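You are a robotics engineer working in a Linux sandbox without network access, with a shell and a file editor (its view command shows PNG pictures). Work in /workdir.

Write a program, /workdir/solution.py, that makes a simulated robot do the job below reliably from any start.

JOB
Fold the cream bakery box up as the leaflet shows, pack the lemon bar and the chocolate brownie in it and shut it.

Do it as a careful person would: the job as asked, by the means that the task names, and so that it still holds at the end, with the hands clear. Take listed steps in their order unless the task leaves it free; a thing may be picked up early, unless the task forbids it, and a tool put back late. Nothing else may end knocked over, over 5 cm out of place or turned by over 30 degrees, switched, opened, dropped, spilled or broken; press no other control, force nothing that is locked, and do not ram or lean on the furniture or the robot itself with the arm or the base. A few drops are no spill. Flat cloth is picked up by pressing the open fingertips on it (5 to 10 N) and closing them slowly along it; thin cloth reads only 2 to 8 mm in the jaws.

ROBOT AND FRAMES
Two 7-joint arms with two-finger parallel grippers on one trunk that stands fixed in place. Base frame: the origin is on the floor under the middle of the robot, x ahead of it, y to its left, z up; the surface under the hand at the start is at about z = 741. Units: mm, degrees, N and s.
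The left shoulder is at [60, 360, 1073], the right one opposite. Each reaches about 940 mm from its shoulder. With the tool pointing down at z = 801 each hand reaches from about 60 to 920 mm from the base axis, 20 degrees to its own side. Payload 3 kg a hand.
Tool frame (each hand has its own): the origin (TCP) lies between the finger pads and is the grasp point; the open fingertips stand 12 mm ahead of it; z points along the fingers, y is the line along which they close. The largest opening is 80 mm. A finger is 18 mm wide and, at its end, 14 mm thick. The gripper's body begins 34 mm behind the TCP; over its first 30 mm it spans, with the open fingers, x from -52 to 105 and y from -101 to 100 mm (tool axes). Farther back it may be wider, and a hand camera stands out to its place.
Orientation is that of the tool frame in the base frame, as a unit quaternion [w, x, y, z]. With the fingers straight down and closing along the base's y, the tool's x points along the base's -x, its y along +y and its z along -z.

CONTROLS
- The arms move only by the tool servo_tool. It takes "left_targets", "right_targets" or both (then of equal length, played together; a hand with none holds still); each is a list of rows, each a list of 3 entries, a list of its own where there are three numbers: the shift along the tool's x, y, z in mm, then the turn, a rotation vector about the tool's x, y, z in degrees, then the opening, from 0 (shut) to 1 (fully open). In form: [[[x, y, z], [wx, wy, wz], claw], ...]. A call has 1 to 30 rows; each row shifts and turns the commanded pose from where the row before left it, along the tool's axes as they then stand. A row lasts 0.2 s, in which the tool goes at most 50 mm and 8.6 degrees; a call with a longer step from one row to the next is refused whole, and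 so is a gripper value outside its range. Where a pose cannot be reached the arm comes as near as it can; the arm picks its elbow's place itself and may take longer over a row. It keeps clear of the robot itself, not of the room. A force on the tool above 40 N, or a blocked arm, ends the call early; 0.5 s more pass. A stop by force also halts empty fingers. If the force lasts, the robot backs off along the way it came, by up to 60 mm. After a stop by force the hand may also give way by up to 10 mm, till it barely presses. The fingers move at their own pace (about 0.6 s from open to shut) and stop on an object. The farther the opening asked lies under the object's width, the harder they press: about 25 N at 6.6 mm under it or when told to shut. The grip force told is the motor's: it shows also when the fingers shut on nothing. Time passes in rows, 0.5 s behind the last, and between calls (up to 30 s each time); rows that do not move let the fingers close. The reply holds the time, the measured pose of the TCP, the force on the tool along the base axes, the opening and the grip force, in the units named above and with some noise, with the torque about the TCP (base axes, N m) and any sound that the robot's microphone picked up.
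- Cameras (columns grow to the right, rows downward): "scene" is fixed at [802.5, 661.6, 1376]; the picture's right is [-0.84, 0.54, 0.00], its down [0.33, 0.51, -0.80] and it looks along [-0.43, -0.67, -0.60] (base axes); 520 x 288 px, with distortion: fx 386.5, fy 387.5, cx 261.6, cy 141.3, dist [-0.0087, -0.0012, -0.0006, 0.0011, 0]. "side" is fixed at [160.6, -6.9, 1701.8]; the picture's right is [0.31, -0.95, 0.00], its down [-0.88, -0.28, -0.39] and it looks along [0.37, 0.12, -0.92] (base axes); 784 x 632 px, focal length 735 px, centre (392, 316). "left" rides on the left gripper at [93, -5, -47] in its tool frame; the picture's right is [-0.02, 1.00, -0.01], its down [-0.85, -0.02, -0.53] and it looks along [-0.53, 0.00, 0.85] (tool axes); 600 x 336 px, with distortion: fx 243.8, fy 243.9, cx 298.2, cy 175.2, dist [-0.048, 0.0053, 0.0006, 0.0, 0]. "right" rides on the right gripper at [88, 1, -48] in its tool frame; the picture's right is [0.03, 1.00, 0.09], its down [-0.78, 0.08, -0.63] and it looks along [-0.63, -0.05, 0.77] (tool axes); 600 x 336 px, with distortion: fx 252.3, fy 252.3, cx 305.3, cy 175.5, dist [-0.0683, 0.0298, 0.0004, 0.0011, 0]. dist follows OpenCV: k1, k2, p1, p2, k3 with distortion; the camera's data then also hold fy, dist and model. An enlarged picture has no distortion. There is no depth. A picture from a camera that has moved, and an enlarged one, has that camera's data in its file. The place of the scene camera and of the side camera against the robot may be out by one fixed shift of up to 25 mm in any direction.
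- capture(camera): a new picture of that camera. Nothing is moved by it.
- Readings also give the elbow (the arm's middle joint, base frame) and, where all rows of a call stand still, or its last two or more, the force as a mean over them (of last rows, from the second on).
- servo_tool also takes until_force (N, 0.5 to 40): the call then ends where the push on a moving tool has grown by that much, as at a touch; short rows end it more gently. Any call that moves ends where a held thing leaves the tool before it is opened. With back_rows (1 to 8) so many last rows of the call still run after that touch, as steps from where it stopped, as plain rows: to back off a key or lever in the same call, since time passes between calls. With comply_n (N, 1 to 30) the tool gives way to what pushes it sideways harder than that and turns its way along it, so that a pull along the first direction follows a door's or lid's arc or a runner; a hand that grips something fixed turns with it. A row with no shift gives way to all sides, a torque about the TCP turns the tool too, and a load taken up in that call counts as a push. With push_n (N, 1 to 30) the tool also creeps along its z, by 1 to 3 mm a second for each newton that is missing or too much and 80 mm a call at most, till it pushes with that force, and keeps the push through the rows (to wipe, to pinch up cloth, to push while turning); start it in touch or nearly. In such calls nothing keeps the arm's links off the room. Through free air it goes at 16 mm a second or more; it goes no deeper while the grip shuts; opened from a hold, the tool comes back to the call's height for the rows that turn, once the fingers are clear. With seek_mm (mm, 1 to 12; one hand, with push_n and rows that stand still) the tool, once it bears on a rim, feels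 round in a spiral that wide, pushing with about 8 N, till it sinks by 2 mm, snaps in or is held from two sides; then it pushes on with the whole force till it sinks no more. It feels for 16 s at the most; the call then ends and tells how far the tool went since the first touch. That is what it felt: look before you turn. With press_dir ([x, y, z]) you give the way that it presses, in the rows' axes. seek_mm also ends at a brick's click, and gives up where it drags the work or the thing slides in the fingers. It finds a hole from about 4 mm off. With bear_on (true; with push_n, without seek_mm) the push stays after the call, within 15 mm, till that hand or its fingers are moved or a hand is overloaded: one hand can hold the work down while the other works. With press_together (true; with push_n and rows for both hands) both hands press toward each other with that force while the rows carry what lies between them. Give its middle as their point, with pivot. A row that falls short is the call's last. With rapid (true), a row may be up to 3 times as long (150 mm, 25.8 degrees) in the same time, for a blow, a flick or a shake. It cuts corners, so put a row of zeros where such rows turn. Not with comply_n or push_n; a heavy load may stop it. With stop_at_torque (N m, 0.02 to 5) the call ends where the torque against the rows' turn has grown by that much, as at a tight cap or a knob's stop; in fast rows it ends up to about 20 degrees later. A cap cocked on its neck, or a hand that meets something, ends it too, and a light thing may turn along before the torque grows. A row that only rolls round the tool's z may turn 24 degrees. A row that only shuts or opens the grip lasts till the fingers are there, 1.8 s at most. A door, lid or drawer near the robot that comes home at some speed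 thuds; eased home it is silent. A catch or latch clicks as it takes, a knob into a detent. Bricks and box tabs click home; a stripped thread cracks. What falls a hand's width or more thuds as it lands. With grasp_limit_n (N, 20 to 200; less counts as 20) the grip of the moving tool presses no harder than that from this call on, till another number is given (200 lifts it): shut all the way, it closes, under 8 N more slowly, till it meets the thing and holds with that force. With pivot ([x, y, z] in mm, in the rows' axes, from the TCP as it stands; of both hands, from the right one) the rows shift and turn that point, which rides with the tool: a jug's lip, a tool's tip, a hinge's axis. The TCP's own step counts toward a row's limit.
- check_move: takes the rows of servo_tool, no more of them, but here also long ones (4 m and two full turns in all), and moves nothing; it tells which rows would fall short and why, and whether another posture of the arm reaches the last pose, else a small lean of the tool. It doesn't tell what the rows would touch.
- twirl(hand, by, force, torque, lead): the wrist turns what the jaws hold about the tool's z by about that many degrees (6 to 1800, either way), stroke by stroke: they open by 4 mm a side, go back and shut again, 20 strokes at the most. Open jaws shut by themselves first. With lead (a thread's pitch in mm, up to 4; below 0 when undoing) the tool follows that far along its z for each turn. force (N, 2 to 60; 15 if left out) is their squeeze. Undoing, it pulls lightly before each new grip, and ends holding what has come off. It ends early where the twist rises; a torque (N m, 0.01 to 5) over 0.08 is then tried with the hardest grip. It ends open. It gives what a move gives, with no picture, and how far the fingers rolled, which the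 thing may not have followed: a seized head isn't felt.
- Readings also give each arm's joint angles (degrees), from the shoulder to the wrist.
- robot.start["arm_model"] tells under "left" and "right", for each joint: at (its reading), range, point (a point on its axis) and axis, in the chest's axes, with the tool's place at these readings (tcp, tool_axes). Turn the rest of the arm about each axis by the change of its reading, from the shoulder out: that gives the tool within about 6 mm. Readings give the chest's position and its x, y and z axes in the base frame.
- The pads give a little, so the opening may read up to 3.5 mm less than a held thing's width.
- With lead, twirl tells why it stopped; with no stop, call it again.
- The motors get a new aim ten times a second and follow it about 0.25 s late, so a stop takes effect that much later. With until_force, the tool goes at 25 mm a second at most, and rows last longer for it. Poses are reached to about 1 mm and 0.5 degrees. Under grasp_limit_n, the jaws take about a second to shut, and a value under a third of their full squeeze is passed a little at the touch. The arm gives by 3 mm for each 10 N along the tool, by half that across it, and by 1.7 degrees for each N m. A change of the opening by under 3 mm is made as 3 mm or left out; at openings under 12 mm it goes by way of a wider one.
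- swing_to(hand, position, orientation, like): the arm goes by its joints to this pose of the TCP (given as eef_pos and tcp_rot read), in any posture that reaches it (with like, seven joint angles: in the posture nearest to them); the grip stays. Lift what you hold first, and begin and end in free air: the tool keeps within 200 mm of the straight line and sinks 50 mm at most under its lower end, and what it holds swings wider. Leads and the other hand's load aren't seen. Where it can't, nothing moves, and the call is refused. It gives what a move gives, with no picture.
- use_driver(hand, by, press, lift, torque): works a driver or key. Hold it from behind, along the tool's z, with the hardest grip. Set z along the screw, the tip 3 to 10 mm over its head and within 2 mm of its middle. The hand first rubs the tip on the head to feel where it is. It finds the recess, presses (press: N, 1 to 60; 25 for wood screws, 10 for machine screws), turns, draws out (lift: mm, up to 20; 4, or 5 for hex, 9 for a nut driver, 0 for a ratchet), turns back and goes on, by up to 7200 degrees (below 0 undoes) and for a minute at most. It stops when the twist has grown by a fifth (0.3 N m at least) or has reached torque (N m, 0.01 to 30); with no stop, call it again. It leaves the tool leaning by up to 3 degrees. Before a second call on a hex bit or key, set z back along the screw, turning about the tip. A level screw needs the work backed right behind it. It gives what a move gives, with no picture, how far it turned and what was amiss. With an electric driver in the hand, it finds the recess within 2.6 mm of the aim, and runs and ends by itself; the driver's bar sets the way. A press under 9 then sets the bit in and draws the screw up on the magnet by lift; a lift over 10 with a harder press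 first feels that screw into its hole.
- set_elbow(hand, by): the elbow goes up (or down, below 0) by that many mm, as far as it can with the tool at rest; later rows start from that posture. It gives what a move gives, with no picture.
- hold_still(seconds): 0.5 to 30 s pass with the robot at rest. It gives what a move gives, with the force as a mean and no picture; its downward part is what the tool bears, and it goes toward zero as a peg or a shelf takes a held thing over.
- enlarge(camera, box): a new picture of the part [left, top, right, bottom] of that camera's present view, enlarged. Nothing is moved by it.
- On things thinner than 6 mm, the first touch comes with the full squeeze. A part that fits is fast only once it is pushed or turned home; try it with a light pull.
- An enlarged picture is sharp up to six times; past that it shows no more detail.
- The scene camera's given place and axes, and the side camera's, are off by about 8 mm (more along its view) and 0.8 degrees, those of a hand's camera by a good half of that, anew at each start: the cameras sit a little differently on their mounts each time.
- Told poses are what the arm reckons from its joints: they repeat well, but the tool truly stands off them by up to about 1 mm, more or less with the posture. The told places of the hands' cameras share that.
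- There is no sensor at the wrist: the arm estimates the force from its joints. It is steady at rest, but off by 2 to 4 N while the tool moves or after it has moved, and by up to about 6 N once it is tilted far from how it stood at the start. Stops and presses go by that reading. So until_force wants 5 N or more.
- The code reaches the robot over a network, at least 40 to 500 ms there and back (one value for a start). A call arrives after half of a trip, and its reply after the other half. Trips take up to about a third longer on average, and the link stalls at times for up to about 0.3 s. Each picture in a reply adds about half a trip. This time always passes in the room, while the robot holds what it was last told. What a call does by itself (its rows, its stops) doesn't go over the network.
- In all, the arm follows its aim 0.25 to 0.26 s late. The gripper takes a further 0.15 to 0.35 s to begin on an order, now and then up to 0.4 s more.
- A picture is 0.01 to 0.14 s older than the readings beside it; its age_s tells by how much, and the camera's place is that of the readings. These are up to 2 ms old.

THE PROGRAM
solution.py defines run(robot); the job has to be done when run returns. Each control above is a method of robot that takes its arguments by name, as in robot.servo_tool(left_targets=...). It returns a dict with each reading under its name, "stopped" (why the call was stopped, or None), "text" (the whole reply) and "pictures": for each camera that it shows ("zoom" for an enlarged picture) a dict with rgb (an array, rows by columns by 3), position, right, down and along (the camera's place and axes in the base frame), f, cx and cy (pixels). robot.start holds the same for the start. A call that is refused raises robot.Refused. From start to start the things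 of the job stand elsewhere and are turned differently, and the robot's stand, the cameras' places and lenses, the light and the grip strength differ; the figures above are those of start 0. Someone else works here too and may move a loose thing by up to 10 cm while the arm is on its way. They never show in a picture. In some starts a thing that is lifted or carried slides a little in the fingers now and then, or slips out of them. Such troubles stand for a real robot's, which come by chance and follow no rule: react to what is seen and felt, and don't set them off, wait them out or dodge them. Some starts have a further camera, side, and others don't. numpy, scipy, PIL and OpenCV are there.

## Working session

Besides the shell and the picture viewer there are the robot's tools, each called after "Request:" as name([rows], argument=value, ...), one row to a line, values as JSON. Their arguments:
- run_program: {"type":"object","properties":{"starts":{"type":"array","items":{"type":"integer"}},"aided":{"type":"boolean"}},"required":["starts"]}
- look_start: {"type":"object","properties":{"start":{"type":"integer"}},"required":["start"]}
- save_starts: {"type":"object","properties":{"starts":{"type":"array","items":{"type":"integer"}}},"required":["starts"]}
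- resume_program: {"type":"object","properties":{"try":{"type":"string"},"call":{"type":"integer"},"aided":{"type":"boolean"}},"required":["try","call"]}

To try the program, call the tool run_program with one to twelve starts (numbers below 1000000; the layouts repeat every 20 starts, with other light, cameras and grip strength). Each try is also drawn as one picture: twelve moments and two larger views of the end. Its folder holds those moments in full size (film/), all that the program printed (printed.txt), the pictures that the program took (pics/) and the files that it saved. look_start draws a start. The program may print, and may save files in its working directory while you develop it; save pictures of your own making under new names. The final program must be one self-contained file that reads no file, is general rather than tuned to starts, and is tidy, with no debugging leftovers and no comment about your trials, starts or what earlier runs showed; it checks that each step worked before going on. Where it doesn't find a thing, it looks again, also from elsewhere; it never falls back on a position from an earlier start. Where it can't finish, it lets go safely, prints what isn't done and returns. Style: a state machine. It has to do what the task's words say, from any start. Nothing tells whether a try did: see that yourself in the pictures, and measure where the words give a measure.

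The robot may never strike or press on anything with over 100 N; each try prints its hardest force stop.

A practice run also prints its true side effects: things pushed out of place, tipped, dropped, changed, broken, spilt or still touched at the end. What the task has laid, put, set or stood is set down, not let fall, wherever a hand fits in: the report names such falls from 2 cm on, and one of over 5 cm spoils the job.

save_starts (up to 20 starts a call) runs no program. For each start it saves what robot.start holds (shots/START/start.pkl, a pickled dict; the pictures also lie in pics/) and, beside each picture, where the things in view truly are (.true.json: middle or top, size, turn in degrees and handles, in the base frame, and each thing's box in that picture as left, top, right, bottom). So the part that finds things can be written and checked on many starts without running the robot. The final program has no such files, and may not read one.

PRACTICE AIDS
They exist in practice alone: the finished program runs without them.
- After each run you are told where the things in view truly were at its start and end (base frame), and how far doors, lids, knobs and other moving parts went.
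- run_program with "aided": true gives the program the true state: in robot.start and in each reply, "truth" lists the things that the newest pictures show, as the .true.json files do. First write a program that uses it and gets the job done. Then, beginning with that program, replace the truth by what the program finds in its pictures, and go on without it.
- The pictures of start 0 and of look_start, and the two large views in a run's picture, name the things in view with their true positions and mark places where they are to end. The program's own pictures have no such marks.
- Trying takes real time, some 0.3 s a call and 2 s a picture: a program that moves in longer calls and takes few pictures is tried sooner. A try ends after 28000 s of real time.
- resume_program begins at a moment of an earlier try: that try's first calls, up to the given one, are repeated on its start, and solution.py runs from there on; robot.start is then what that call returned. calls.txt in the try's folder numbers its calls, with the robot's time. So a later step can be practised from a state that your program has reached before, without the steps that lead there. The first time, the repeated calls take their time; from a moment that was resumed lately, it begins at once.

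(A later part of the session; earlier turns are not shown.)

```bash
cd /workdir && cat src/f_job.py
```

```text
# ------------------------------------------------------------------ the job

GRIP_HEIGHT = 6.0         # of the fingertips above the board
POISE = 6.0               # height of a finger that is about to press
CARRY = 58.0              # height of a carried bar's foot
CHAINED = {"front": "inner", "back": "lid"}    # creases that are measured together


def family(name):
    """A panel and all that hang on it."""
    return [name] + [n for child, panel in PANELS.items() if panel[0] == name for n in family(child)]


def lid_point(back, lid, s, inward=0.0):
    """(v, z) of the point `s` along the lid from its crease and `inward` off its middle plane."""
    a = back + lid
    return np.array([-76.5 - 42.8 * cos(back) - s * cos(a) + inward * sin(a), 1.5 + 42.8 * sin(back) + s * sin(a) + inward * cos(a)])


def in_reach(hand, xy, z, R):
    """The tool pose nearest to this one that the arm reaches with ease."""
    out = np.subtract(xy, SHOULDERS[hand])
    return pose([*(SHOULDERS[hand] + out * np.clip(norm(out), REACH[0] + 25, REACH[1] - 10) / norm(out)), z], R)


def aside(T):
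    """A pose of the left hand, moved out of the right arm's way."""
    return in_reach(LEFT, T[:2, 3] + [0, 120], T[2, 3], T[:3, :3])


class Job:
    """The states' work.  Each state checks its result and raises Trouble if it is not there."""

    def __init__(self, robot):
        self.arms = Arms(robot)
        self.place = None     # x, y, yaw of the box and the table's height
        self.folds = {}       # angle of each crease, as last seen
        self.bent = {}        # how far each crease was last bent over
        self.table = None
        self.bars = {}        # x, y, yaw, z, length, width, height of each bar, as last seen
        self.packed = []
        self.taken_from = None    # pose in which the left hand took the bar that it holds
        self.doubtful = []    # creases that the present state moves

    # ---- helpers: moving in the box frame

    def at(self, p, R, tip=TIP):
        """Tool pose that puts the tool point `tip` at p, with p and R in the box frame."""
        return placed(*self.place) @ pose(np.subtract(p, R @ tip), R)

    def raised(self, T):
        return shifted(T, [0, 0, max(0, self.place[3] + HOVER + TIP[2] - T[2, 3])])

    def approach(self, **waypoints):
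        """Bring both hands down to their work.  They fit side by side only level, and with the right elbow spread."""
        arms, (left, right) = self.arms, ((self.raised(waypoints[hand][0]), waypoints[hand][1]) for hand in HANDS)
        arms.move({LEFT: [(aside(left[0]), left[1])], RIGHT: [right]})
        arms.set_posture(RIGHT, SPREAD if norm(right[0][:2, 3] - SHOULDERS[RIGHT]) > SPREAD_FROM else UPRIGHT)
        arms.set_posture(LEFT, UPRIGHT)
        arms.hover(left=left, right=right)
        self.check_place([arms.view(hand) for hand in HANDS])
        arms.move({hand: [waypoint] for hand, waypoint in waypoints.items()}, step=15)

    def withdraw(self):
        """The way back from `approach`."""
        left, right = (self.raised(self.arms.aim[hand]) for hand in HANDS)
        if min(T[2, 3] for T in self.arms.aim.values()) < self.place[3] + HOVER:
            self.arms.move({LEFT: [left, aside(left)], RIGHT: [right, right]}, step=20)

    def let_go(self):
        """Free both hands after a failure; a bar goes back to where it lay, and either hand may have to wait for the other."""
        arms, table = self.arms, 760 if self.place is None else self.place[3]
        with suppress(Trouble, arms.robot.Refused):
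            if self.taken_from is not None and self.holds_bar():
                arms.go(LEFT, self.raised(arms.aim[LEFT]), self.raised(self.taken_from), self.taken_from, step=8)
        self.taken_from = None
        for hand in HANDS * 2:
            with suppress(Trouble, arms.robot.Refused):
                if arms.squeeze(hand) > 0.8:
                    arms.grip(hand, min(80, arms.width(hand) + 10))
                arms.rise(hand, table + HOVER + TIP[2], step=10)

    def holder(self, p, R, surface=CARD, finger=1):
        """Waypoint with one corner of one fingertip just over p: a corner slides without chatter."""
        corner = (9, finger * OUTER[1], TIP[2])
        return self.at([*p, surface + POISE], R @ rot("x", 4 * finger) @ rot("y", -4), corner), 80

    def press(self, hand, depth):
        """Let a poised holder lean on the card."""
        self.arms.land(hand, shifted(self.arms.aim[hand], [0, 0, -POISE - depth]))

    def stroke(self, hand, crease, offset, yaw, tip, length):
        _, origin, out, _ = PANELS[crease]
        box = placed(*self.place)
        frame = box @ placed(*np.add(origin, offset), np.degrees(np.arctan2(out[1], out[0])), 0)
        return Stroke(self.arms, hand, frame, box[:3, :3] @ down(yaw), tip, length)

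    # ---- helpers: looking

    def views_from(self, **poses):
        for hand in poses:
            self.arms.set_posture(hand, UPRIGHT)
        self.arms.hover(**{hand: (T, 80) for hand, T in poses.items()})
        return [self.arms.view(hand) for hand in poses]

    def look(self, *creases, v=0.0):
        """Find the box from above, and measure its folds; those named may stand at any angle."""
        self.withdraw()
        for height in (190, 330):
            centre = apply(placed(*self.place), [0, v, height])
            views = self.views_from(**{hand: in_reach(hand, centre[:2] + [40 * s, -130 * s], centre[2], down(90 * s - 45))
                                       for s, hand in HAND_ON.items()})
            if self.fit_box(views, creases):
                return views
        raise Trouble("the box was not found")

    def fit_box(self, views, creases):
        folds, shape = dict(self.folds), box_shape(self.folds)
        sure = ~shape.part([name for crease in creases for name in family(crease)])
        places = [search(views, shape, p, 10, 4, 2.5, sure) for p in (self.place, search(views, shape, self.place, 130, 36, 10, sure))]
        place = max(places, key=lambda p: scores(views, shape, p, only=sure).item())
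        for crease in creases:
            def support(angles):
                turned = box_shape({**folds, **angles}, sharp=())
                return scores(views, turned, place, blur=len(angles), only=turned.part(angles)).item()
            if crease in CHAINED:
                options = [{crease: a, CHAINED[crease]: b} for a in range(0, 100, 6) for b in range(0, 100, 6)]
            else:
                options = [{crease: a} for a in range(-30 * (crease[0] == "ear"), 135, 3)]
            folds.update(max(options, key=support))
        moved = [name for crease in creases for name in {crease, CHAINED.get(crease, crease)}]
        moved += [name for name in PANELS if name[0] == "ear" and PANELS[name][0] in creases]
        sharp = [name for name in folds if folds[name] > 40]

        def model(q):
            return box_shape({**folds, **dict(zip(moved, q[3:]))}, sharp), placed(*q[:3], place[3])

        q = snap(views, model, [*place[:3], *[folds.get(name, 0) for name in moved]], [4, 4, 2] + [8] * len(moved))
        place = np.r_[q[:3], place[3]]
        if scores(views, model(q)[0], place).item() < SEEN:
            return False
        self.place, self.folds = place, {**folds, **dict(zip(moved, q[3:]))}
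        return True

    def check_place(self, views):
        """Someone may have moved the box since it was last looked at."""
        shape = box_shape(self.folds)
        here = scores(views, shape, self.place, blur=1.5).item()
        if here < SEEN and scores(views, shape, search(views, shape, self.place, 110, 0, 4), blur=1.5).item() > max(SEEN, 2 * here):
            raise Trouble("the box has been moved")

    def angle(self, crease):
        return self.folds.get(crease, 0.0)

    # ---- helpers: sliding the box to where a step has room

    def make_room(self, needs, *later):
        """Slide the box until `needs` are met, where possible to a place that also suits the later steps."""
        for _ in range(4):
            have = self.table.margin(needs, self.place)
            for n in range(len(later), -1, -1):
                all_needs = sum(later[:n], needs)
                goal = self.table.best_place(all_needs, self.place, 240, np.arange(-60, -17, 3), 28)
                if self.table.margin(all_needs, goal) > 12:
                    break
            if have > min(8, self.table.margin(needs, goal) - 8):
                return
            self.slide(goal)
        if self.table.margin(needs, self.place) < -20:
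            raise Trouble("there is no room to work")

    def slide(self, goal):
        """Press on the box with one finger of each hand and draw it along."""
        flat = self.angle("front") < 10
        spots = {LEFT: (0, 100 if flat else 45), RIGHT: (0, -112)}
        outline = BLANK if self.angle("front") < 70 else TRAY
        way = (goal - self.place[:3]) * [1.03, 1.03, 1.1]
        places = [self.table.best_place(outline, p, 48, [p[2]], 8) for p in self.place[:3] + np.linspace(0, way, 9)[1:]]
        turn = (goal[2] - self.place[2]) * (1 if flat else 0.5)
        self.approach(**{hand: self.holder(spots[hand], down(90 * s + turn)) for s, hand in HAND_ON.items()})
        for hand in HANDS:
            self.press(hand, 4.5)
        self.arms.move({hand: [shifted(self.arms.aim[hand], apply(placed(*p, self.place[3]) - placed(*self.place), [*spots[hand], 0]))
                               for p in places] for hand in HANDS}, step=3)
        self.place = np.r_[goal, self.place[3]]
        self.look(v=-40)

    # ---- states

    def survey(self):
        """Find the blank, feel the table's height, correct the hand cameras and map the table."""
        arms, blank, views = self.arms, box_shape({}), []
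        for tilt in (22, 0):
            views += self.views_from(**{hand: pose([450, -40 - 210 * s, 1130], rot("y", tilt) @ DOWN) for s, hand in HAND_ON.items()})
        place = search(views, blank, search(views, blank, [550, -120, -15, 741], 260, 70, 10), 12, 5, 3)
        self.place = snap(views, lambda q: (blank, placed(*q)), place, [10, 10, 3, 10])
        if scores(views, blank, self.place, blur=4).item() < SEEN:
            raise Trouble("the flat box was not found")
        centre = apply(placed(*self.place), [0, -60, 270])
        for yaw in (80, 170):
            views += self.views_from(**{hand: in_reach(hand, centre[:2] - [0, 140 * s], centre[2], down(s * yaw))
                                        for s, hand in HAND_ON.items()})
        self.feel_table()

        def model(q):
            arms.mounts.update(left=q[3:9], right=q[9:])
            return blank, placed(*q[:3], self.place[3])

        start, slack = np.r_[self.place[:3], np.zeros(12)], [10, 10, 2] + [5, 5, 10, 0.6, 0.6, 0.6] * 2
        self.place[:3] = snap(views, model, start, slack, WIDE_WINDOWS)[:3]
        if min(scores([view], blank, self.place).item() for view in views[4:]) < SEEN:
            raise Trouble("the cameras disagree about the box")
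        self.table = Tabletop(views, self.place)
        self.look(v=-40)

    def feel_table(self):
        arms, start = self.arms, self.holder((0, -30), down(45 - self.place[2]), CARD + 15)[0]
        arms.hover(left=aside(arms.aim[LEFT]), right=self.raised(start))
        arms.go(RIGHT, start, step=15)
        for _ in range(15):
            arms.land(RIGHT, shifted(arms.aim[RIGHT], [0, 0, -3.5]))
            if arms.lag(RIGHT)[2] > 2.5:
                self.place[3] += (arms.measured(RIGHT) - start)[2, 3] + POISE + 15
                return arms.go(RIGHT, self.raised(start))
        raise Trouble("the table was not felt")

    def fold(self, crease, stroke, holder, rest, over, dwell):
        """Stand a panel up while the other hand holds its parent down.  It springs back to about `rest`."""
        other, self.doubtful = HANDS[stroke.hand == LEFT], [crease]
        if crease in self.bent and self.angle(crease) > 0.6 * rest:
            over = self.bent[crease] + min(20, (rest - self.angle(crease)) / 0.6)
        self.approach(**{stroke.hand: stroke.above(), other: holder})
        stroke.land()
        self.press(other, 9)
        if self.angle(crease) < 12:
            stroke.lift_edge()
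        self.bent[crease] = min(over, 176)
        stroke.bend(self.bent[crease], dwell)
        self.folds[crease] = rest

    def fold_side(self, s):
        side = ("side", s)
        if self.angle(side) < 81:
            self.make_room(FOR_SIDES, FOR_EARS + FOR_FRONT)
            stroke = self.stroke(HAND_ON[s], side, (0, -35 * s), 90 * s, OUTER, 43.1)
            self.fold(side, stroke, self.holder((-15 * s, 44 * s), down(-90 * s)), rest=88, over=156, dwell=10)
            self.folds.update({("ear", s, e): -20 for e in (-1, 1)})
            self.look(side)
        if self.angle(side) < 81:
            raise Trouble("the side does not stand")

    def fold_ear(self, s, e):
        """Sweep the ear inward with the inner finger, then pinch it against the side to set the crease."""
        self.make_room(FOR_EARS, FOR_FRONT)
        arms, hand, other, r = self.arms, HAND_ON[s], HAND_ON[-s], 47 if e > 0 else 41
        self.doubtful = [("ear", s, e)]

        def finger(x, y, opening, z=13, lean=0, swing=0):
            """x, y: from the ear's crease to the finger's leading corner, inward and toward the ear."""
            R = rot("z", -swing * (s == e == 1)) @ rot("y", s * lean) @ down(90 * s)
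            return self.at([s * (81.5 - x), e * (73.5 + y), z], R, (9 * s * e, opening / 2 + FINGER, TIP[2])), opening

        def sweep(a, *rest):
            return finger(r * sin(a), r * cos(a) + 1.5 * sin(a), *rest)

        hold = {(1, 1): (-60, 150), (-1, -1): (70, -180)}.get((s, e), (-35 * s, 54 * s))
        self.approach(**{hand: finger(-34, r - 5, 30, 15, 9, 40), other: self.holder(hold, down(-90 * s))})
        self.press(other, 8)
        arms.go(hand, finger(-11, r, 30, 15, 9, 35), *[sweep(a, 30, 15 + a / 15, 9, 27 - 0.6 * a) for a in (0, 15, 30, 45)], step=6)
        arms.go(hand, *[sweep(a, 60, 16) for a in (60, 75, 90)], finger(41, -15, 60), finger(41, -20, 40), step=4.5)
        arms.go(hand, finger(41, -20, 40), finger(34, -33, 24), finger(27.5, -38, 15), step=2.5)
        arms.go(hand, finger(41, -15, 55), finger(41, 15, 60), step=15)
        self.folds["ear", s, e] = 86
        self.look(("ear", s, e))
        if self.angle(("ear", s, e)) < 72:
            raise Trouble("the ear does not stay in")

    def fold_front(self):
        """Crease the knee, stand the front wall up, roll it over the ears and squeeze the tabs into their slots."""
        self.make_room(FOR_FRONT)
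        arms, stroke = self.arms, self.stroke(LEFT, "front", (0, 0), 0, (0, -21, 12), 91.5)
        self.doubtful, holder = ["front"], self.holder((10, -50), down(90))

        def pad(x, z, opening, tilt, depth=0.0):
            """x, z: the pad of the inner finger at its tip, or a point `depth` behind it."""
            R = stroke.frame[:3, :3] @ rot("y", tilt) @ down(-90)
            return pose(apply(stroke.frame, [x, 0, z]) - R @ [0, -opening / 2 - depth, TIP[2]], R), opening

        def inner_wall(front, knee, r):
            a = front + knee
            return np.array([43.5 * cos(front) + r * cos(a) + 1.5 * sin(a) - 1, 1.5 + 43.5 * sin(front) + r * sin(a) - 1.5 * cos(a)])

        if self.angle("front") + 2 * self.angle("inner") < 135:
            self.approach(left=stroke.above(), right=holder)
            stroke.land()
            self.press(RIGHT, 9)
            if inner_wall(self.angle("front"), 2 * self.angle("inner"), 48)[1] < 15:
                stroke.lift_edge()
            arms.go(LEFT, *[pad(*inner_wall(10 + 8 * t, 5 + 65 * t, 48) - [0, 7], 14, 0, FINGER) for t in np.linspace(0, 1, 12)], step=4)
            arms.go(LEFT, *[pad(*inner_wall(20 + 68 * t, 70, 39), 14 + 30 * t, 18 * t, FINGER) for t in np.linspace(0, 1, 15)], step=3, turn=3)
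        else:
            self.approach(left=pad(43.5 * cos(self.angle("front")) - 22, 53, 44, 24), right=holder)
            self.press(RIGHT, 9)
        arms.go(LEFT, pad(-30, 49, 40, 18), pad(-32, 44, 37, 15), pad(-31, 36, 35, 12), step=2, turn=3)
        arms.go(RIGHT, self.raised(arms.aim[RIGHT]), self.at([130, -90, HOVER], down(90)), step=20)
        arms.go(LEFT, pad(-28, 26, 31, 6), pad(-26, 17, 28, 0), pad(-25, 10, 26, 0), step=2, turn=3)
        arms.go(LEFT, pad(-21, 12, 22, 0), pad(-10.5, 13, 12, 0), step=2)
        for pinch, sink in ((0.5, 4), (2, 2.5), (4, 2)):
            arms.grip(LEFT, 0)
            thickness = arms.width(LEFT)
            arms.grip(LEFT, thickness - pinch)
            arms.land(LEFT, shifted(arms.aim[LEFT], [0, 0, -sink]))
            if arms.clicks >= 2:
                break
        arms.grip(LEFT, 24)
        self.folds.update({"front": 89, "inner": 90, ("ear", -1, 1): 90, ("ear", 1, 1): 90})
        self.look("front")
        if not arms.clicks or thickness > 11 or self.angle("front") < 78:
            raise Trouble("the tabs are not in their slots")
        self.folds.update(front=89, inner=90)

    def fold_wing(self, s):
        """The wings are left springy: their pressure on the sides is what holds the lid shut."""
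        wing = ("wing", s)
        if self.angle(wing) < 46:
            self.make_room(FOR_WINGS, FOR_FLAP, FOR_LID)
            stroke = self.stroke(HAND_ON[s], wing, (0, -203 - 25 * s), 90 * s, OUTER, 34.4)
            self.fold(wing, stroke, self.holder((-15 * s, -203 + 54 * s), down(-90 * s)), rest=56, over=108, dwell=0.5)
            self.look(wing, v=-110)
        if self.angle(wing) < 46:
            raise Trouble("the wing does not stay up")

    def fold_flap(self):
        if self.angle("flap") < 89:
            self.make_room(FOR_FLAP, FOR_LID)
            stroke = self.stroke(RIGHT, "flap", (35, 0), 180, (0, -21, 12), 33.8)
            self.fold("flap", stroke, self.holder((-44, -200), down(0), finger=-1), rest=96, over=166, dwell=10)
            self.look("flap", v=-130)
        if self.angle("flap") < 89:
            raise Trouble("the flap does not stand")
```

```bash
cd /workdir && cat src/f_pack.py src/g_job2.py src/h_run.py; cat harness.py mk.sh sm.sh t8.py ed.py
```

```text
    def look_for_bars(self, wanted):
        """Look from two sides where the bars were last seen, then farther round and on the way to the box."""
        last = np.mean([self.bars[name][:2] if name in self.bars else self.table.bars_at for name in wanted], 0)
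        size = np.mean([bar[4:] for bar in self.bars.values()] or [BAR], 0)
        for centre, height, reach in ((last, 210, 130), (last, 320, 190), ((last + self.place[:2]) / 2, 300, 190), (self.place[:2], 250, 130)):
            views = []
            for yaw in (-170, -70):
                views += self.views_from(left=in_reach(LEFT, centre + 40 * down(yaw)[:2, 0], self.place[3] + height, down(yaw)))
            bars = find_bars(views, centre, reach, self.place[3] + BOARD + 1, size)
            self.bars.update(bars)
            if all(name in bars for name in wanted):
                return
        raise Trouble("the " + " or the ".join(wanted) + " was not found")

    def finger_room(self, name, offset):
        """Room for the fingers that hold this bar `offset` off its middle, up to the other bar and the box's walls."""
        bar = self.bars[name]
        fingers = apply(placed(*bar[:4]), [(offset + x, s * (bar[5] / 2 + y), 0) for x in (-9, 0, 9) for y in (4, 9, FINGER) for s in (-1, 1)])
        walls = [np.r_[apply(placed(*self.place), [u, v, 0])[:2], self.place[2:], *size]
                 for u, v, *size in ((-81.5, 0, 5, 150), (81.5, 0, 5, 150), (0, 73.5, 163, 10), (0, -73.5, 163, 5))]
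        return min([20] + [distance(fingers, other) for other in walls + list(self.bars.values()) if other is not bar])

    def in_box(self, bar):
        return apply(inv(placed(*self.place)), footprint(bar)).reshape(-1, 3)

    def lies_in_box(self, bar):
        return (abs(self.in_box(bar)[:, :2] + [0, 4]) < [73, 67]).all()

    def pack_bar(self):
        """Move the bar that is easier to take into the box, with a grip too light to dent it."""
        self.doubtful = []
        self.make_room(FOR_LID)
        arms, wanted = self.arms, [name for name in (LEMON, BROWNIE) if name not in self.packed]
        arms.go(RIGHT, in_reach(RIGHT, self.place[:2] + [20, -270], self.place[3] + 230, down(45)))
        self.look_for_bars(wanted)
        name, offset = max(((name, offset) for name in wanted for offset in (0, -10, 10)),
                           key=lambda grasp: min(self.finger_room(*grasp), 4 if grasp[1] else 20))
        bar, room = self.bars[name], self.finger_room(name, offset)
        if room < 0:
            if not self.lies_in_box(bar):
                raise Trouble(f"there is no room for the fingers beside the {name}")
            return self.packed.append(name)
        width, u = bar[5] + 1.5, -36.0
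        for other in self.packed:
            taken = self.in_box(self.bars[other])[:, 0]
            u = max(34, taken.max() + width / 2 + 18) if taken.mean() < 0 else min(-34, taken.min() - width / 2 - 18)

        def over_bar(z):
            return pose([*apply(placed(*bar[:4]), [offset, 0, 0])[:2], self.place[3] + z + TIP[2]], down(wrap(bar[2] + 110, 180) - 110))

        arms.hover(left=(over_bar(HOVER), width + np.clip(room, 6, 16)))
        if scores([arms.view(LEFT)], block_shape(bar[4:]), bar[:4], blur=1.5).item() < SEEN:
            raise Trouble(f"the {name} is no longer where it was")
        arms.go(LEFT, over_bar(BOARD + GRIP_HEIGHT), step=5)
        self.taken_from = arms.aim[LEFT]
        self.grip_softly(width)
        arms.go(LEFT, over_bar(CARRY + GRIP_HEIGHT), step=8)
        middle = apply(inv(arms.aim[LEFT]), [*bar[:2], self.place[3] + CARRY])
        for z, step in ((CARRY, 12), (CARD + 1, 4)):
            if not self.holds_bar():
                raise Trouble(f"the {name} is not in the fingers")
            arms.go(LEFT, self.at([u, -3, z], down(-90), middle), step=step, turn=4)
        arms.grip(LEFT, max(width + 3, arms.opening[LEFT] + 7))
        self.taken_from = None
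        arms.go(LEFT, self.raised(arms.aim[LEFT]), step=5)
        seen = find_bars(self.look(v=-20), self.place[:2], 60, self.place[3] + CARD + 1, bar[4:])
        self.bars.update(seen)
        if name not in seen or not self.lies_in_box(seen[name]):
            raise Trouble(f"the {name} does not lie in the box")
        self.packed.append(name)

    def grip_softly(self, width):
        """Close in the smallest steps that the jaws make until they press with about 3 N."""
        arms, opening = self.arms, width + 1.5
        while opening > width - 10:
            arms.grip(LEFT, opening)
            arms.wait(1)
            if arms.squeeze(LEFT) > 2.2:
                return
            opening -= 3.2
        raise Trouble("nothing is between the fingers")

    def holds_bar(self):
        return self.arms.squeeze(LEFT) > 0.8

    def hold_front(self, right):
        """Hold the tray down by its front wall, with the right hand at the given waypoint."""
        self.doubtful = ["back"]
        self.approach(left=self.holder((-48, 81), rot("y", -10) @ down(-90), surface=48), right=right)
        self.press(LEFT, 9)

    def raise_lid(self):
        """Pinch the far wing and swing the lid up about the floor's back crease, which sets that crease."""
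        self.make_room(FOR_LID)
        arms = self.arms

        def pinch(back, inward=22.5, u=77):
            return self.at([u, *lid_point(back, 0, 96, inward)], rot("x", 15 - back) @ down(90), (0, 0, 0))

        if self.angle("back") < 19:
            start, self.bent["back"] = max(0, self.angle("back")), self.bent.get("back", 59) + 6
            self.hold_front((pinch(start, u=84), 56))
            arms.go(RIGHT, (pinch(start), 24), step=1.5)
            arms.grip(RIGHT, 0)
            arms.go(RIGHT, *map(pinch, np.linspace(start, self.bent["back"], 24)), step=12)
            arms.wait(3)
            arms.go(RIGHT, *map(pinch, np.linspace(self.bent["back"], 28, 8)), step=20)
            arms.grip(RIGHT, 60)
            arms.go(RIGHT, pinch(28, 80))
            self.folds.update(back=26)
            self.look("back", v=-80)
        if self.angle("back") < 19:
            raise Trouble("the lid does not stay up")

    def lower_lid(self):
        """Push the lid over with the right hand's body, then squeeze the wings in and lead them into the tray."""
        arms, opening = self.arms, 26
        if self.wings_caught():
            return

        def push(back, lid, below=18):
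            p = lid_point(back, lid, 143.2 - below, -1.5) if back + lid >= 90 else lid_point(back, lid, 143.2, -1.5) - [0, below]
            return self.at([108, *p], down(90), (-24, opening / 2 + FINGER, -34))

        def palm(s, lid, u, lean=14, lift=0):
            """The palm lies on the lid's corner, with the inner fingertip at u."""
            corner = lid_point(90, lid, 144.7, -1.5) + [-4, lift]
            contact = (0, opening / 2 + FINGER + (u - 78 + 49 * sin(lean)) / cos(lean), -37)
            return self.at([s * 78, *corner], rot("y", s * lean) @ down(90 * s), contact)

        def palms(*points, step):
            arms.move({hand: [palm(s, *p) for p in points] for s, hand in HAND_ON.items()}, step=step)

        start, behind = push(22, 0), -20 * placed(*self.place)[:3, 1]
        self.hold_front((shifted(start, [0, 0, 120]), opening))
        arms.go(RIGHT, shifted(start, behind + [0, 0, 80]), shifted(start, behind), start, step=20)
        arms.go(RIGHT, *[push(*p) for p in ((30, 2), (40, 8), (50, 10), (62, 12), (75, 14), (87, 20), (90, 34))], step=6)
        arms.go(RIGHT, push(90, 36, 0), palm(1, 36, 108, 0), palm(1, 36, 106), step=4, turn=3)
        arms.rise(LEFT, self.place[3] + 82)
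        arms.go(LEFT, (self.at([-160, 72, 90], down(-90)), opening), palm(-1, 36, 160, lift=6), palm(-1, 36, 106, lift=4), step=15, turn=3)
        palms((36, 92), (36, 71), step=2)
        palms((44, 71), (52, 71), (60, 71), step=3)
        palms((60, 100), (60, 108, 14, 15), step=4)
        palms((60, 120, 14, 70), step=10)
        self.folds.update({"back": 90, "lid": 61, ("wing", -1): 86, ("wing", 1): 86})
        self.look("back")
        if not self.wings_caught():
            self.folds.update({("wing", s): 56 for s in HAND_ON})
            raise Trouble("the wings did not stay in the tray")

    def wings_caught(self):
        return self.angle("back") > 78 and self.angle("back") + self.angle("lid") > 140

    def shut_lid(self):
        """One finger stands as a shoehorn on the front wall while the other hand presses the lid down."""
        arms = self.arms
        if not self.wings_caught():
            return "lower the lid"

        def horn(v, z):
            return self.at([-45, v, z], rot("x", -30) @ down(-90) @ rot("x", 3), (-9, 47, TIP[2]))

        def thumb(lid, lift=0):
            return self.at([30, *lid_point(90, lid, 115, -1.5) + [0, lift]], down(90) @ rot("x", 4) @ rot("y", 2), (-9, 54, TIP[2]))

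        arms.go(LEFT, self.at([-110, 110, 150], down(-90), OUTER), horn(100, 66), horn(78, 58), step=15, opening=80)
        arms.go(LEFT, horn(64, 56), step=2)
        arms.land(LEFT, horn(64, 49))
        arms.go(RIGHT, thumb(60, 25), step=15, opening=80)
        arms.go(RIGHT, thumb(68), step=4)
        arms.go(RIGHT, thumb(74), thumb(81), step=2)
        arms.go(LEFT, horn(66, 58), horn(110, 80), self.at([-200, 120, HOVER], down(-90)), step=15)
        arms.go(RIGHT, thumb(88), thumb(91.5), step=2)
        arms.go(RIGHT, thumb(90, 10), step=2)
        self.folds.update(lid=90)
        self.look("back")
        if self.angle("back") + self.angle("lid") < 176:
            raise Trouble("the lid is not down")

    def stand_back(self):
        with suppress(Trouble, self.arms.robot.Refused):
            self.arms.move({hand: [in_reach(hand, T[:2, 3], max(T[2, 3], 1000), T[:3, :3])] for hand, T in self.arms.aim.items()})
        for s, hand in HAND_ON.items():
            with suppress(Trouble, self.arms.robot.Refused):
                self.arms.go(hand, (pose([430, -430 * s, 1100], down(45 * s)), 80))


# ------------------------------------------------------------------ the state machine

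STATES = {
    "find the box": (Job.survey,),
    "fold the near side": (Job.fold_side, -1),
    "fold the far side": (Job.fold_side, 1),
    "fold the far front ear": (Job.fold_ear, 1, 1),
    "fold the far back ear": (Job.fold_ear, 1, -1),
    "fold the near front ear": (Job.fold_ear, -1, 1),
    "fold the near back ear": (Job.fold_ear, -1, -1),
    "lock the front wall": (Job.fold_front,),
    "fold the near wing": (Job.fold_wing, -1),
    "fold the far wing": (Job.fold_wing, 1),
    "fold the flap": (Job.fold_flap,),
    "pack the first bar": (Job.pack_bar,),
    "pack the second bar": (Job.pack_bar,),
    "raise the lid": (Job.raise_lid,),
    "lower the lid": (Job.lower_lid,),
    "shut the lid": (Job.shut_lid,),
}
TRIES = 4


def enter(job, state):
    """Do a state's work and return the next state."""
    work, *arguments = STATES[state]
    order = list(STATES) + [None]
    return work(job, *arguments) or order[order.index(state) + 1]


def run(robot):
    job, state, failures = Job(robot), next(iter(STATES)), dict.fromkeys(STATES, 0)
    while state:
        try:
            if failures[state] and job.table:
                job.look(*job.doubtful)
            state = enter(job, state)
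        except (Trouble, robot.Refused) as trouble:
            failures[state] += 1
            print(f"Could not {state}: {trouble}.")
            job.let_go()
            if failures[state] == TRIES:
                print("Not done: " + ", ".join(list(STATES)[list(STATES).index(state):]) + ".")
                break
    job.stand_back()


# ---- dev harness
import pickle as _pk, sys as _sys, glob as _glob, time as _time, traceback as _tb
_sys.path.insert(0,'/workdir');import arm as _arm
_log=open('log.txt','w')
def log(*a): print(*a,file=_log,flush=True)
np.set_printoptions(precision=1,suppress=True,linewidth=200)
_K={'left side':('side',1),'right side':('side',-1),'left front ear':('ear',1,1),'right front ear':('ear',-1,1),'left back ear':('ear',1,-1),'right back ear':('ear',-1,-1),'front wall':'front','wall top':'rim','inner wall':'inner','back wall':'back','lid':'lid','lid flap':'flap','left lid wing':('wing',1),'right lid wing':('wing',-1)}
_nm=lambda k:k[:2] if isinstance(k,str) else k[0][0]+''.join('+' if x>0 else '-' for x in k[1:])
_fm=lambda v,n=1:','.join(f'{x:.{n}f}' for x in v)
class _Stop(BaseException): pass
class _P:
    def __init__(s,r):
        s._r=r;s.start=dict(r.start);s.Refused=r.Refused;s.n=0;s.job=None;s.truth={};s.now={};s.last={};s.t=r.start['time_s']
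        s.start.setdefault('arm_model',None);s.state=''
    def tplace(s):
        b=s.truth.get('cream bakery box')
        return None if b is None else np.array([*b['centre'][:2],wrap(b['yaw']+180),b['centre'][2]-1.5])
    def tf(s): return {v:s.truth[k]['now'] for k,v in _K.items() if k in s.truth}
    def __getattr__(s,name):
        def call(**kw):
            r=getattr(s._r,name)(**kw);s.n+=1;s.t=r.get('time_s',s.t)
            s.now={t['name'].replace('cream bakery box ',''):t for t in r.get('truth',[])};s.truth.update(s.now)
            f=_sys._getframe(1);st=[]
            while f.f_code.co_name not in('enter','_run','run'):
                if f.f_code.co_name not in('go','move','<listcomp>'): st.append(f'{f.f_code.co_name}:{f.f_lineno-f.f_code.co_firstlineno}')
                f=f.f_back
            j=s.job;a=j.arms;t=f"{s.n} {name[:5]} {'<'.join(st[:2])}"
            if name=='capture':
                h=kw['camera'];c=dict(r['pictures'][h]);c['rgb']=cv2.imencode('.png',np.asarray(c['rgb']))[1]
                _pk.dump(dict(n=s.n,pic=c,hand=h,tool=a.measured(h),o=a.width(h),truth=dict(s.truth),state=s.state,mounts=dict(a.mounts),place=None if j.place is None else j.place.copy(),folds=dict(j.folds),tplace=s.tplace(),tf=s.tf(),by=st),open('views.pkl','ab'))
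                return r
            a.reading=r;B=inv(placed(*j.place)) if j.place is not None else np.eye(4)
            for h in HANDS:
                if h+'_targets' in kw or kw.get('hand')==h or norm(a.lag(h))>1:
                    t+=f" {h[0].upper()}({_fm((B@a.measured(h))[:3,3],0)}) e({_fm(B[:3,:3]@a.lag(h))}) F({_fm(B[:3,:3]@r[h+'_force'],0)}) w{a.width(h):.1f}/{a.opening[h]:.1f}/{a.squeeze(h):.1f}"
            if name=='hold_still' and a.squeeze(LEFT)>0.2: t+=f" Lw{a.width(LEFT):.1f}/{a.opening[LEFT]:.1f}/{a.squeeze(LEFT):.1f}"
            if name=='swing_to': t+=' j'+_fm(r[kw['hand']+'_joint angles'],0)
            g=_arm.gap(r['left_joint angles'],r['right_joint angles'])
            if g[0]<14 and not {g[1],g[2]}<={'m7','hand','box','cam'}: t+=f" !gap{g} j3 {r['left_joint angles'][2]} {r['right_joint angles'][2]}"
            cur={_nm(k):round(v) for k,v in s.tf().items()}
            if s.tplace() is not None: cur['box']=_fm(s.tplace()[:3],0)+f"t{s.truth['cream bakery box']['tilt']}"
            for k in('lemon bar','chocolate brownie'):
                if k in s.truth: b=s.truth[k];cur[k[:3]]=_fm([*b['centre'],b['yaw'],b['tilt']],0)
            t+=' '+' '.join(f'{k}={v}' for k,v in cur.items() if s.last.get(k,0)!=v);s.last=cur
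            for l in r['text'].split('\n'):
                if any(w in l for w in('heard','short','could not')): t+=' !'+l[:160]
            if r['stopped']: t+=' !STOP '+r['stopped'][:110]
            log(t);return r
        return call
_run,_enter,_fit=run,enter,Job.fit_box
def _fitlog(j,views,creases):
    p=j.arms.robot;t=_time.time();ok=_fit(j,views,creases);tp=p.tplace();tf=p.tf()
    log('# fit',ok,_fm(j.place),'' if tp is None else 'err '+_fm(j.place-tp),'s%.2f'%scores(views,box_shape(j.folds),j.place).item(),' '.join(f'{_nm(k)}={v:.0f}'+(f'/{tf[k]:.0f}' if k in tf else '') for k,v in j.folds.items()),'%.1fs'%(_time.time()-t));return ok
Job.fit_box=_fitlog
def enter(job,state):
    p=job.arms.robot;a=job.arms
    if p.job is None:
        p.job=job
        if p.t>0:
            for f in sorted(_glob.glob('/workdir/runs/*/state_*.pkl'))[::-1]:
                if abs(float(f.split('_')[-1][:-4])-p.t)<4:
                    d=_pk.load(open(f,'rb'))
                    if all(np.allclose(d['pos'][h],p.start[h+'_eef_pos'],atol=1) for h in HANDS):
                        tb=Tabletop.__new__(Tabletop);vars(tb).update(d['table']);vars(job).update(d['job'],table=tb);vars(a).update(d['arms']);state=RESUME_STATE or d['state'];p.n=d['n'];p.truth=d['truth'];log('# resumed',f);return state
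            else: raise _Stop
    p.state=state;log(f'# == {state} (call {p.n}, t {p.t:.0f})')
    if job.table is not None:
        _pk.dump(dict(n=p.n,state=state,truth=p.truth,pos={h:a.reading[h+'_eef_pos'] for h in HANDS},table={k:v for k,v in vars(job.table).items() if k!='cells'},job={k:v for k,v in vars(job).items() if k not in('arms','table')},arms={k:v for k,v in vars(a).items() if k not in('robot','reading')}),open(f'state_{p.n}_{p.t:.1f}.pkl','wb'))
    if state==STOP_AT:
        EXTRA(job);raise _Stop
    try: return _enter(job,state)
    except Exception as e:
        log('# TROUBLE',repr(e),[f'{f.name}' for f in _tb.extract_tb(e.__traceback__)][2:],a.reading['left_joint angles'],a.reading['right_joint angles']);raise
def run(robot):
    try: _run(_P(robot))
    except _Stop: pass
STOP_AT=RESUME_STATE=None
EXTRA=lambda job:None
def load_job(robot,f):
    p=_P(robot);job=Job(p);p.job=job;d=_pk.load(open(_glob.glob('/workdir/runs/'+f)[0],'rb'));a=job.arms
    tb=Tabletop.__new__(Tabletop);vars(tb).update(d['table']);vars(job).update(d['job'],table=tb);a.mounts,a.model=d['arms']['mounts'],d['arms']['model'];return job
cd /workdir; cat src/*.py harness.py $1 > solution.py; python3 -m py_compile solution.py
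for d in /workdir/runs/$1*; do echo $d; grep -E "^#|!" $d/log.txt | python3 -c "
import sys,re
last={}
for l in sys.stdin:
    l=l.rstrip()
    if l.startswith('# fit'):
        w=l.split();o=[]
        for x in w[2:]:
            m=re.match(r'(.+)=(-?\d+)(?:/(-?\d+))?$',x)
            if m:
                a=int(m[2]);b=int(m[3] or m[2]);p=last.get(m[1],(0,0));last[m[1]]=(a,b)
                if abs(a-p[0])<4 and abs(b-p[1])<3 and abs(a-b)<5: continue
            if x!='True' and not re.match(r'[\d.]+s$',x): o.append(x)
        l='  '+' '.join(o)
    elif '!' in l: l=' '.join(l.split()[:3])+' '+l[l.index('!'):]
    print(l[:230])
"; done
from dv import *
import sys
R=loadviews(glob.glob('runs/'+sys.argv[1]+'*')[0])
class A: pass
for a,b in zip(R,R[1:]):
    if b['n']==a['n']+1 and any('look:' in x for x in a['by']):
        vs=[mkview(a),mkview(b)];j=Job.__new__(Job);j.place=a['place'].copy();tf=b['tf'];j.folds={k:v for k,v in tf.items() if abs(v)>3};j.folds['inner']=(tf['rim']+tf['inner'])/2;j.folds.pop('rim',0)
        c='back' if 'lid' in a['state'] else 'front'
        t=time.time();ok=j.fit_box(vs,[c]);print(a['n'],ok,j.place-b['tplace'],c,round(j.angle(c)),round(j.angle(CHAINED[c])),'true',tf[c],tf['lid'] if c=='back' else (tf['rim']+tf['inner'])/2,round(time.time()-t,1))
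    elif any('look_for_bars' in x for x in a['by']) and any('look_for_bars' in x for x in b['by']):
        vs=[mkview(a),mkview(b)];T=b['truth'];bars=find_bars(vs,np.array([430,170.]),130,a['place'][3]+11,BAR)
        for k,n in((LEMON,'lemon bar'),(BROWNIE,'chocolate brownie')):
            t=T[n];tr=np.r_[t['centre'][:2],t['yaw'],t['foot_top_z'][0],t['size']]
            if k in bars: e=bars[k]-tr;e[2]=wrap(e[2],180);print(a['n'],k,e,'s%.2f p%.2f'%(scores(vs,block_shape(bars[k][4:]),bars[k][:4]).item(),paleness(vs,bars[k])))
def edit(p,*pairs):
    s=open('/workdir/src/'+p).read()
    for a,b in pairs:
        if isinstance(a,tuple):
            i=s.index(a[0]);j=s.index(a[1],i) if a[1] else len(s);s=s[:i]+b+s[j:]
        else:
            assert a in s,a;s=s.replace(a,b)
    open('/workdir/src/'+p,'w').write(s)
```

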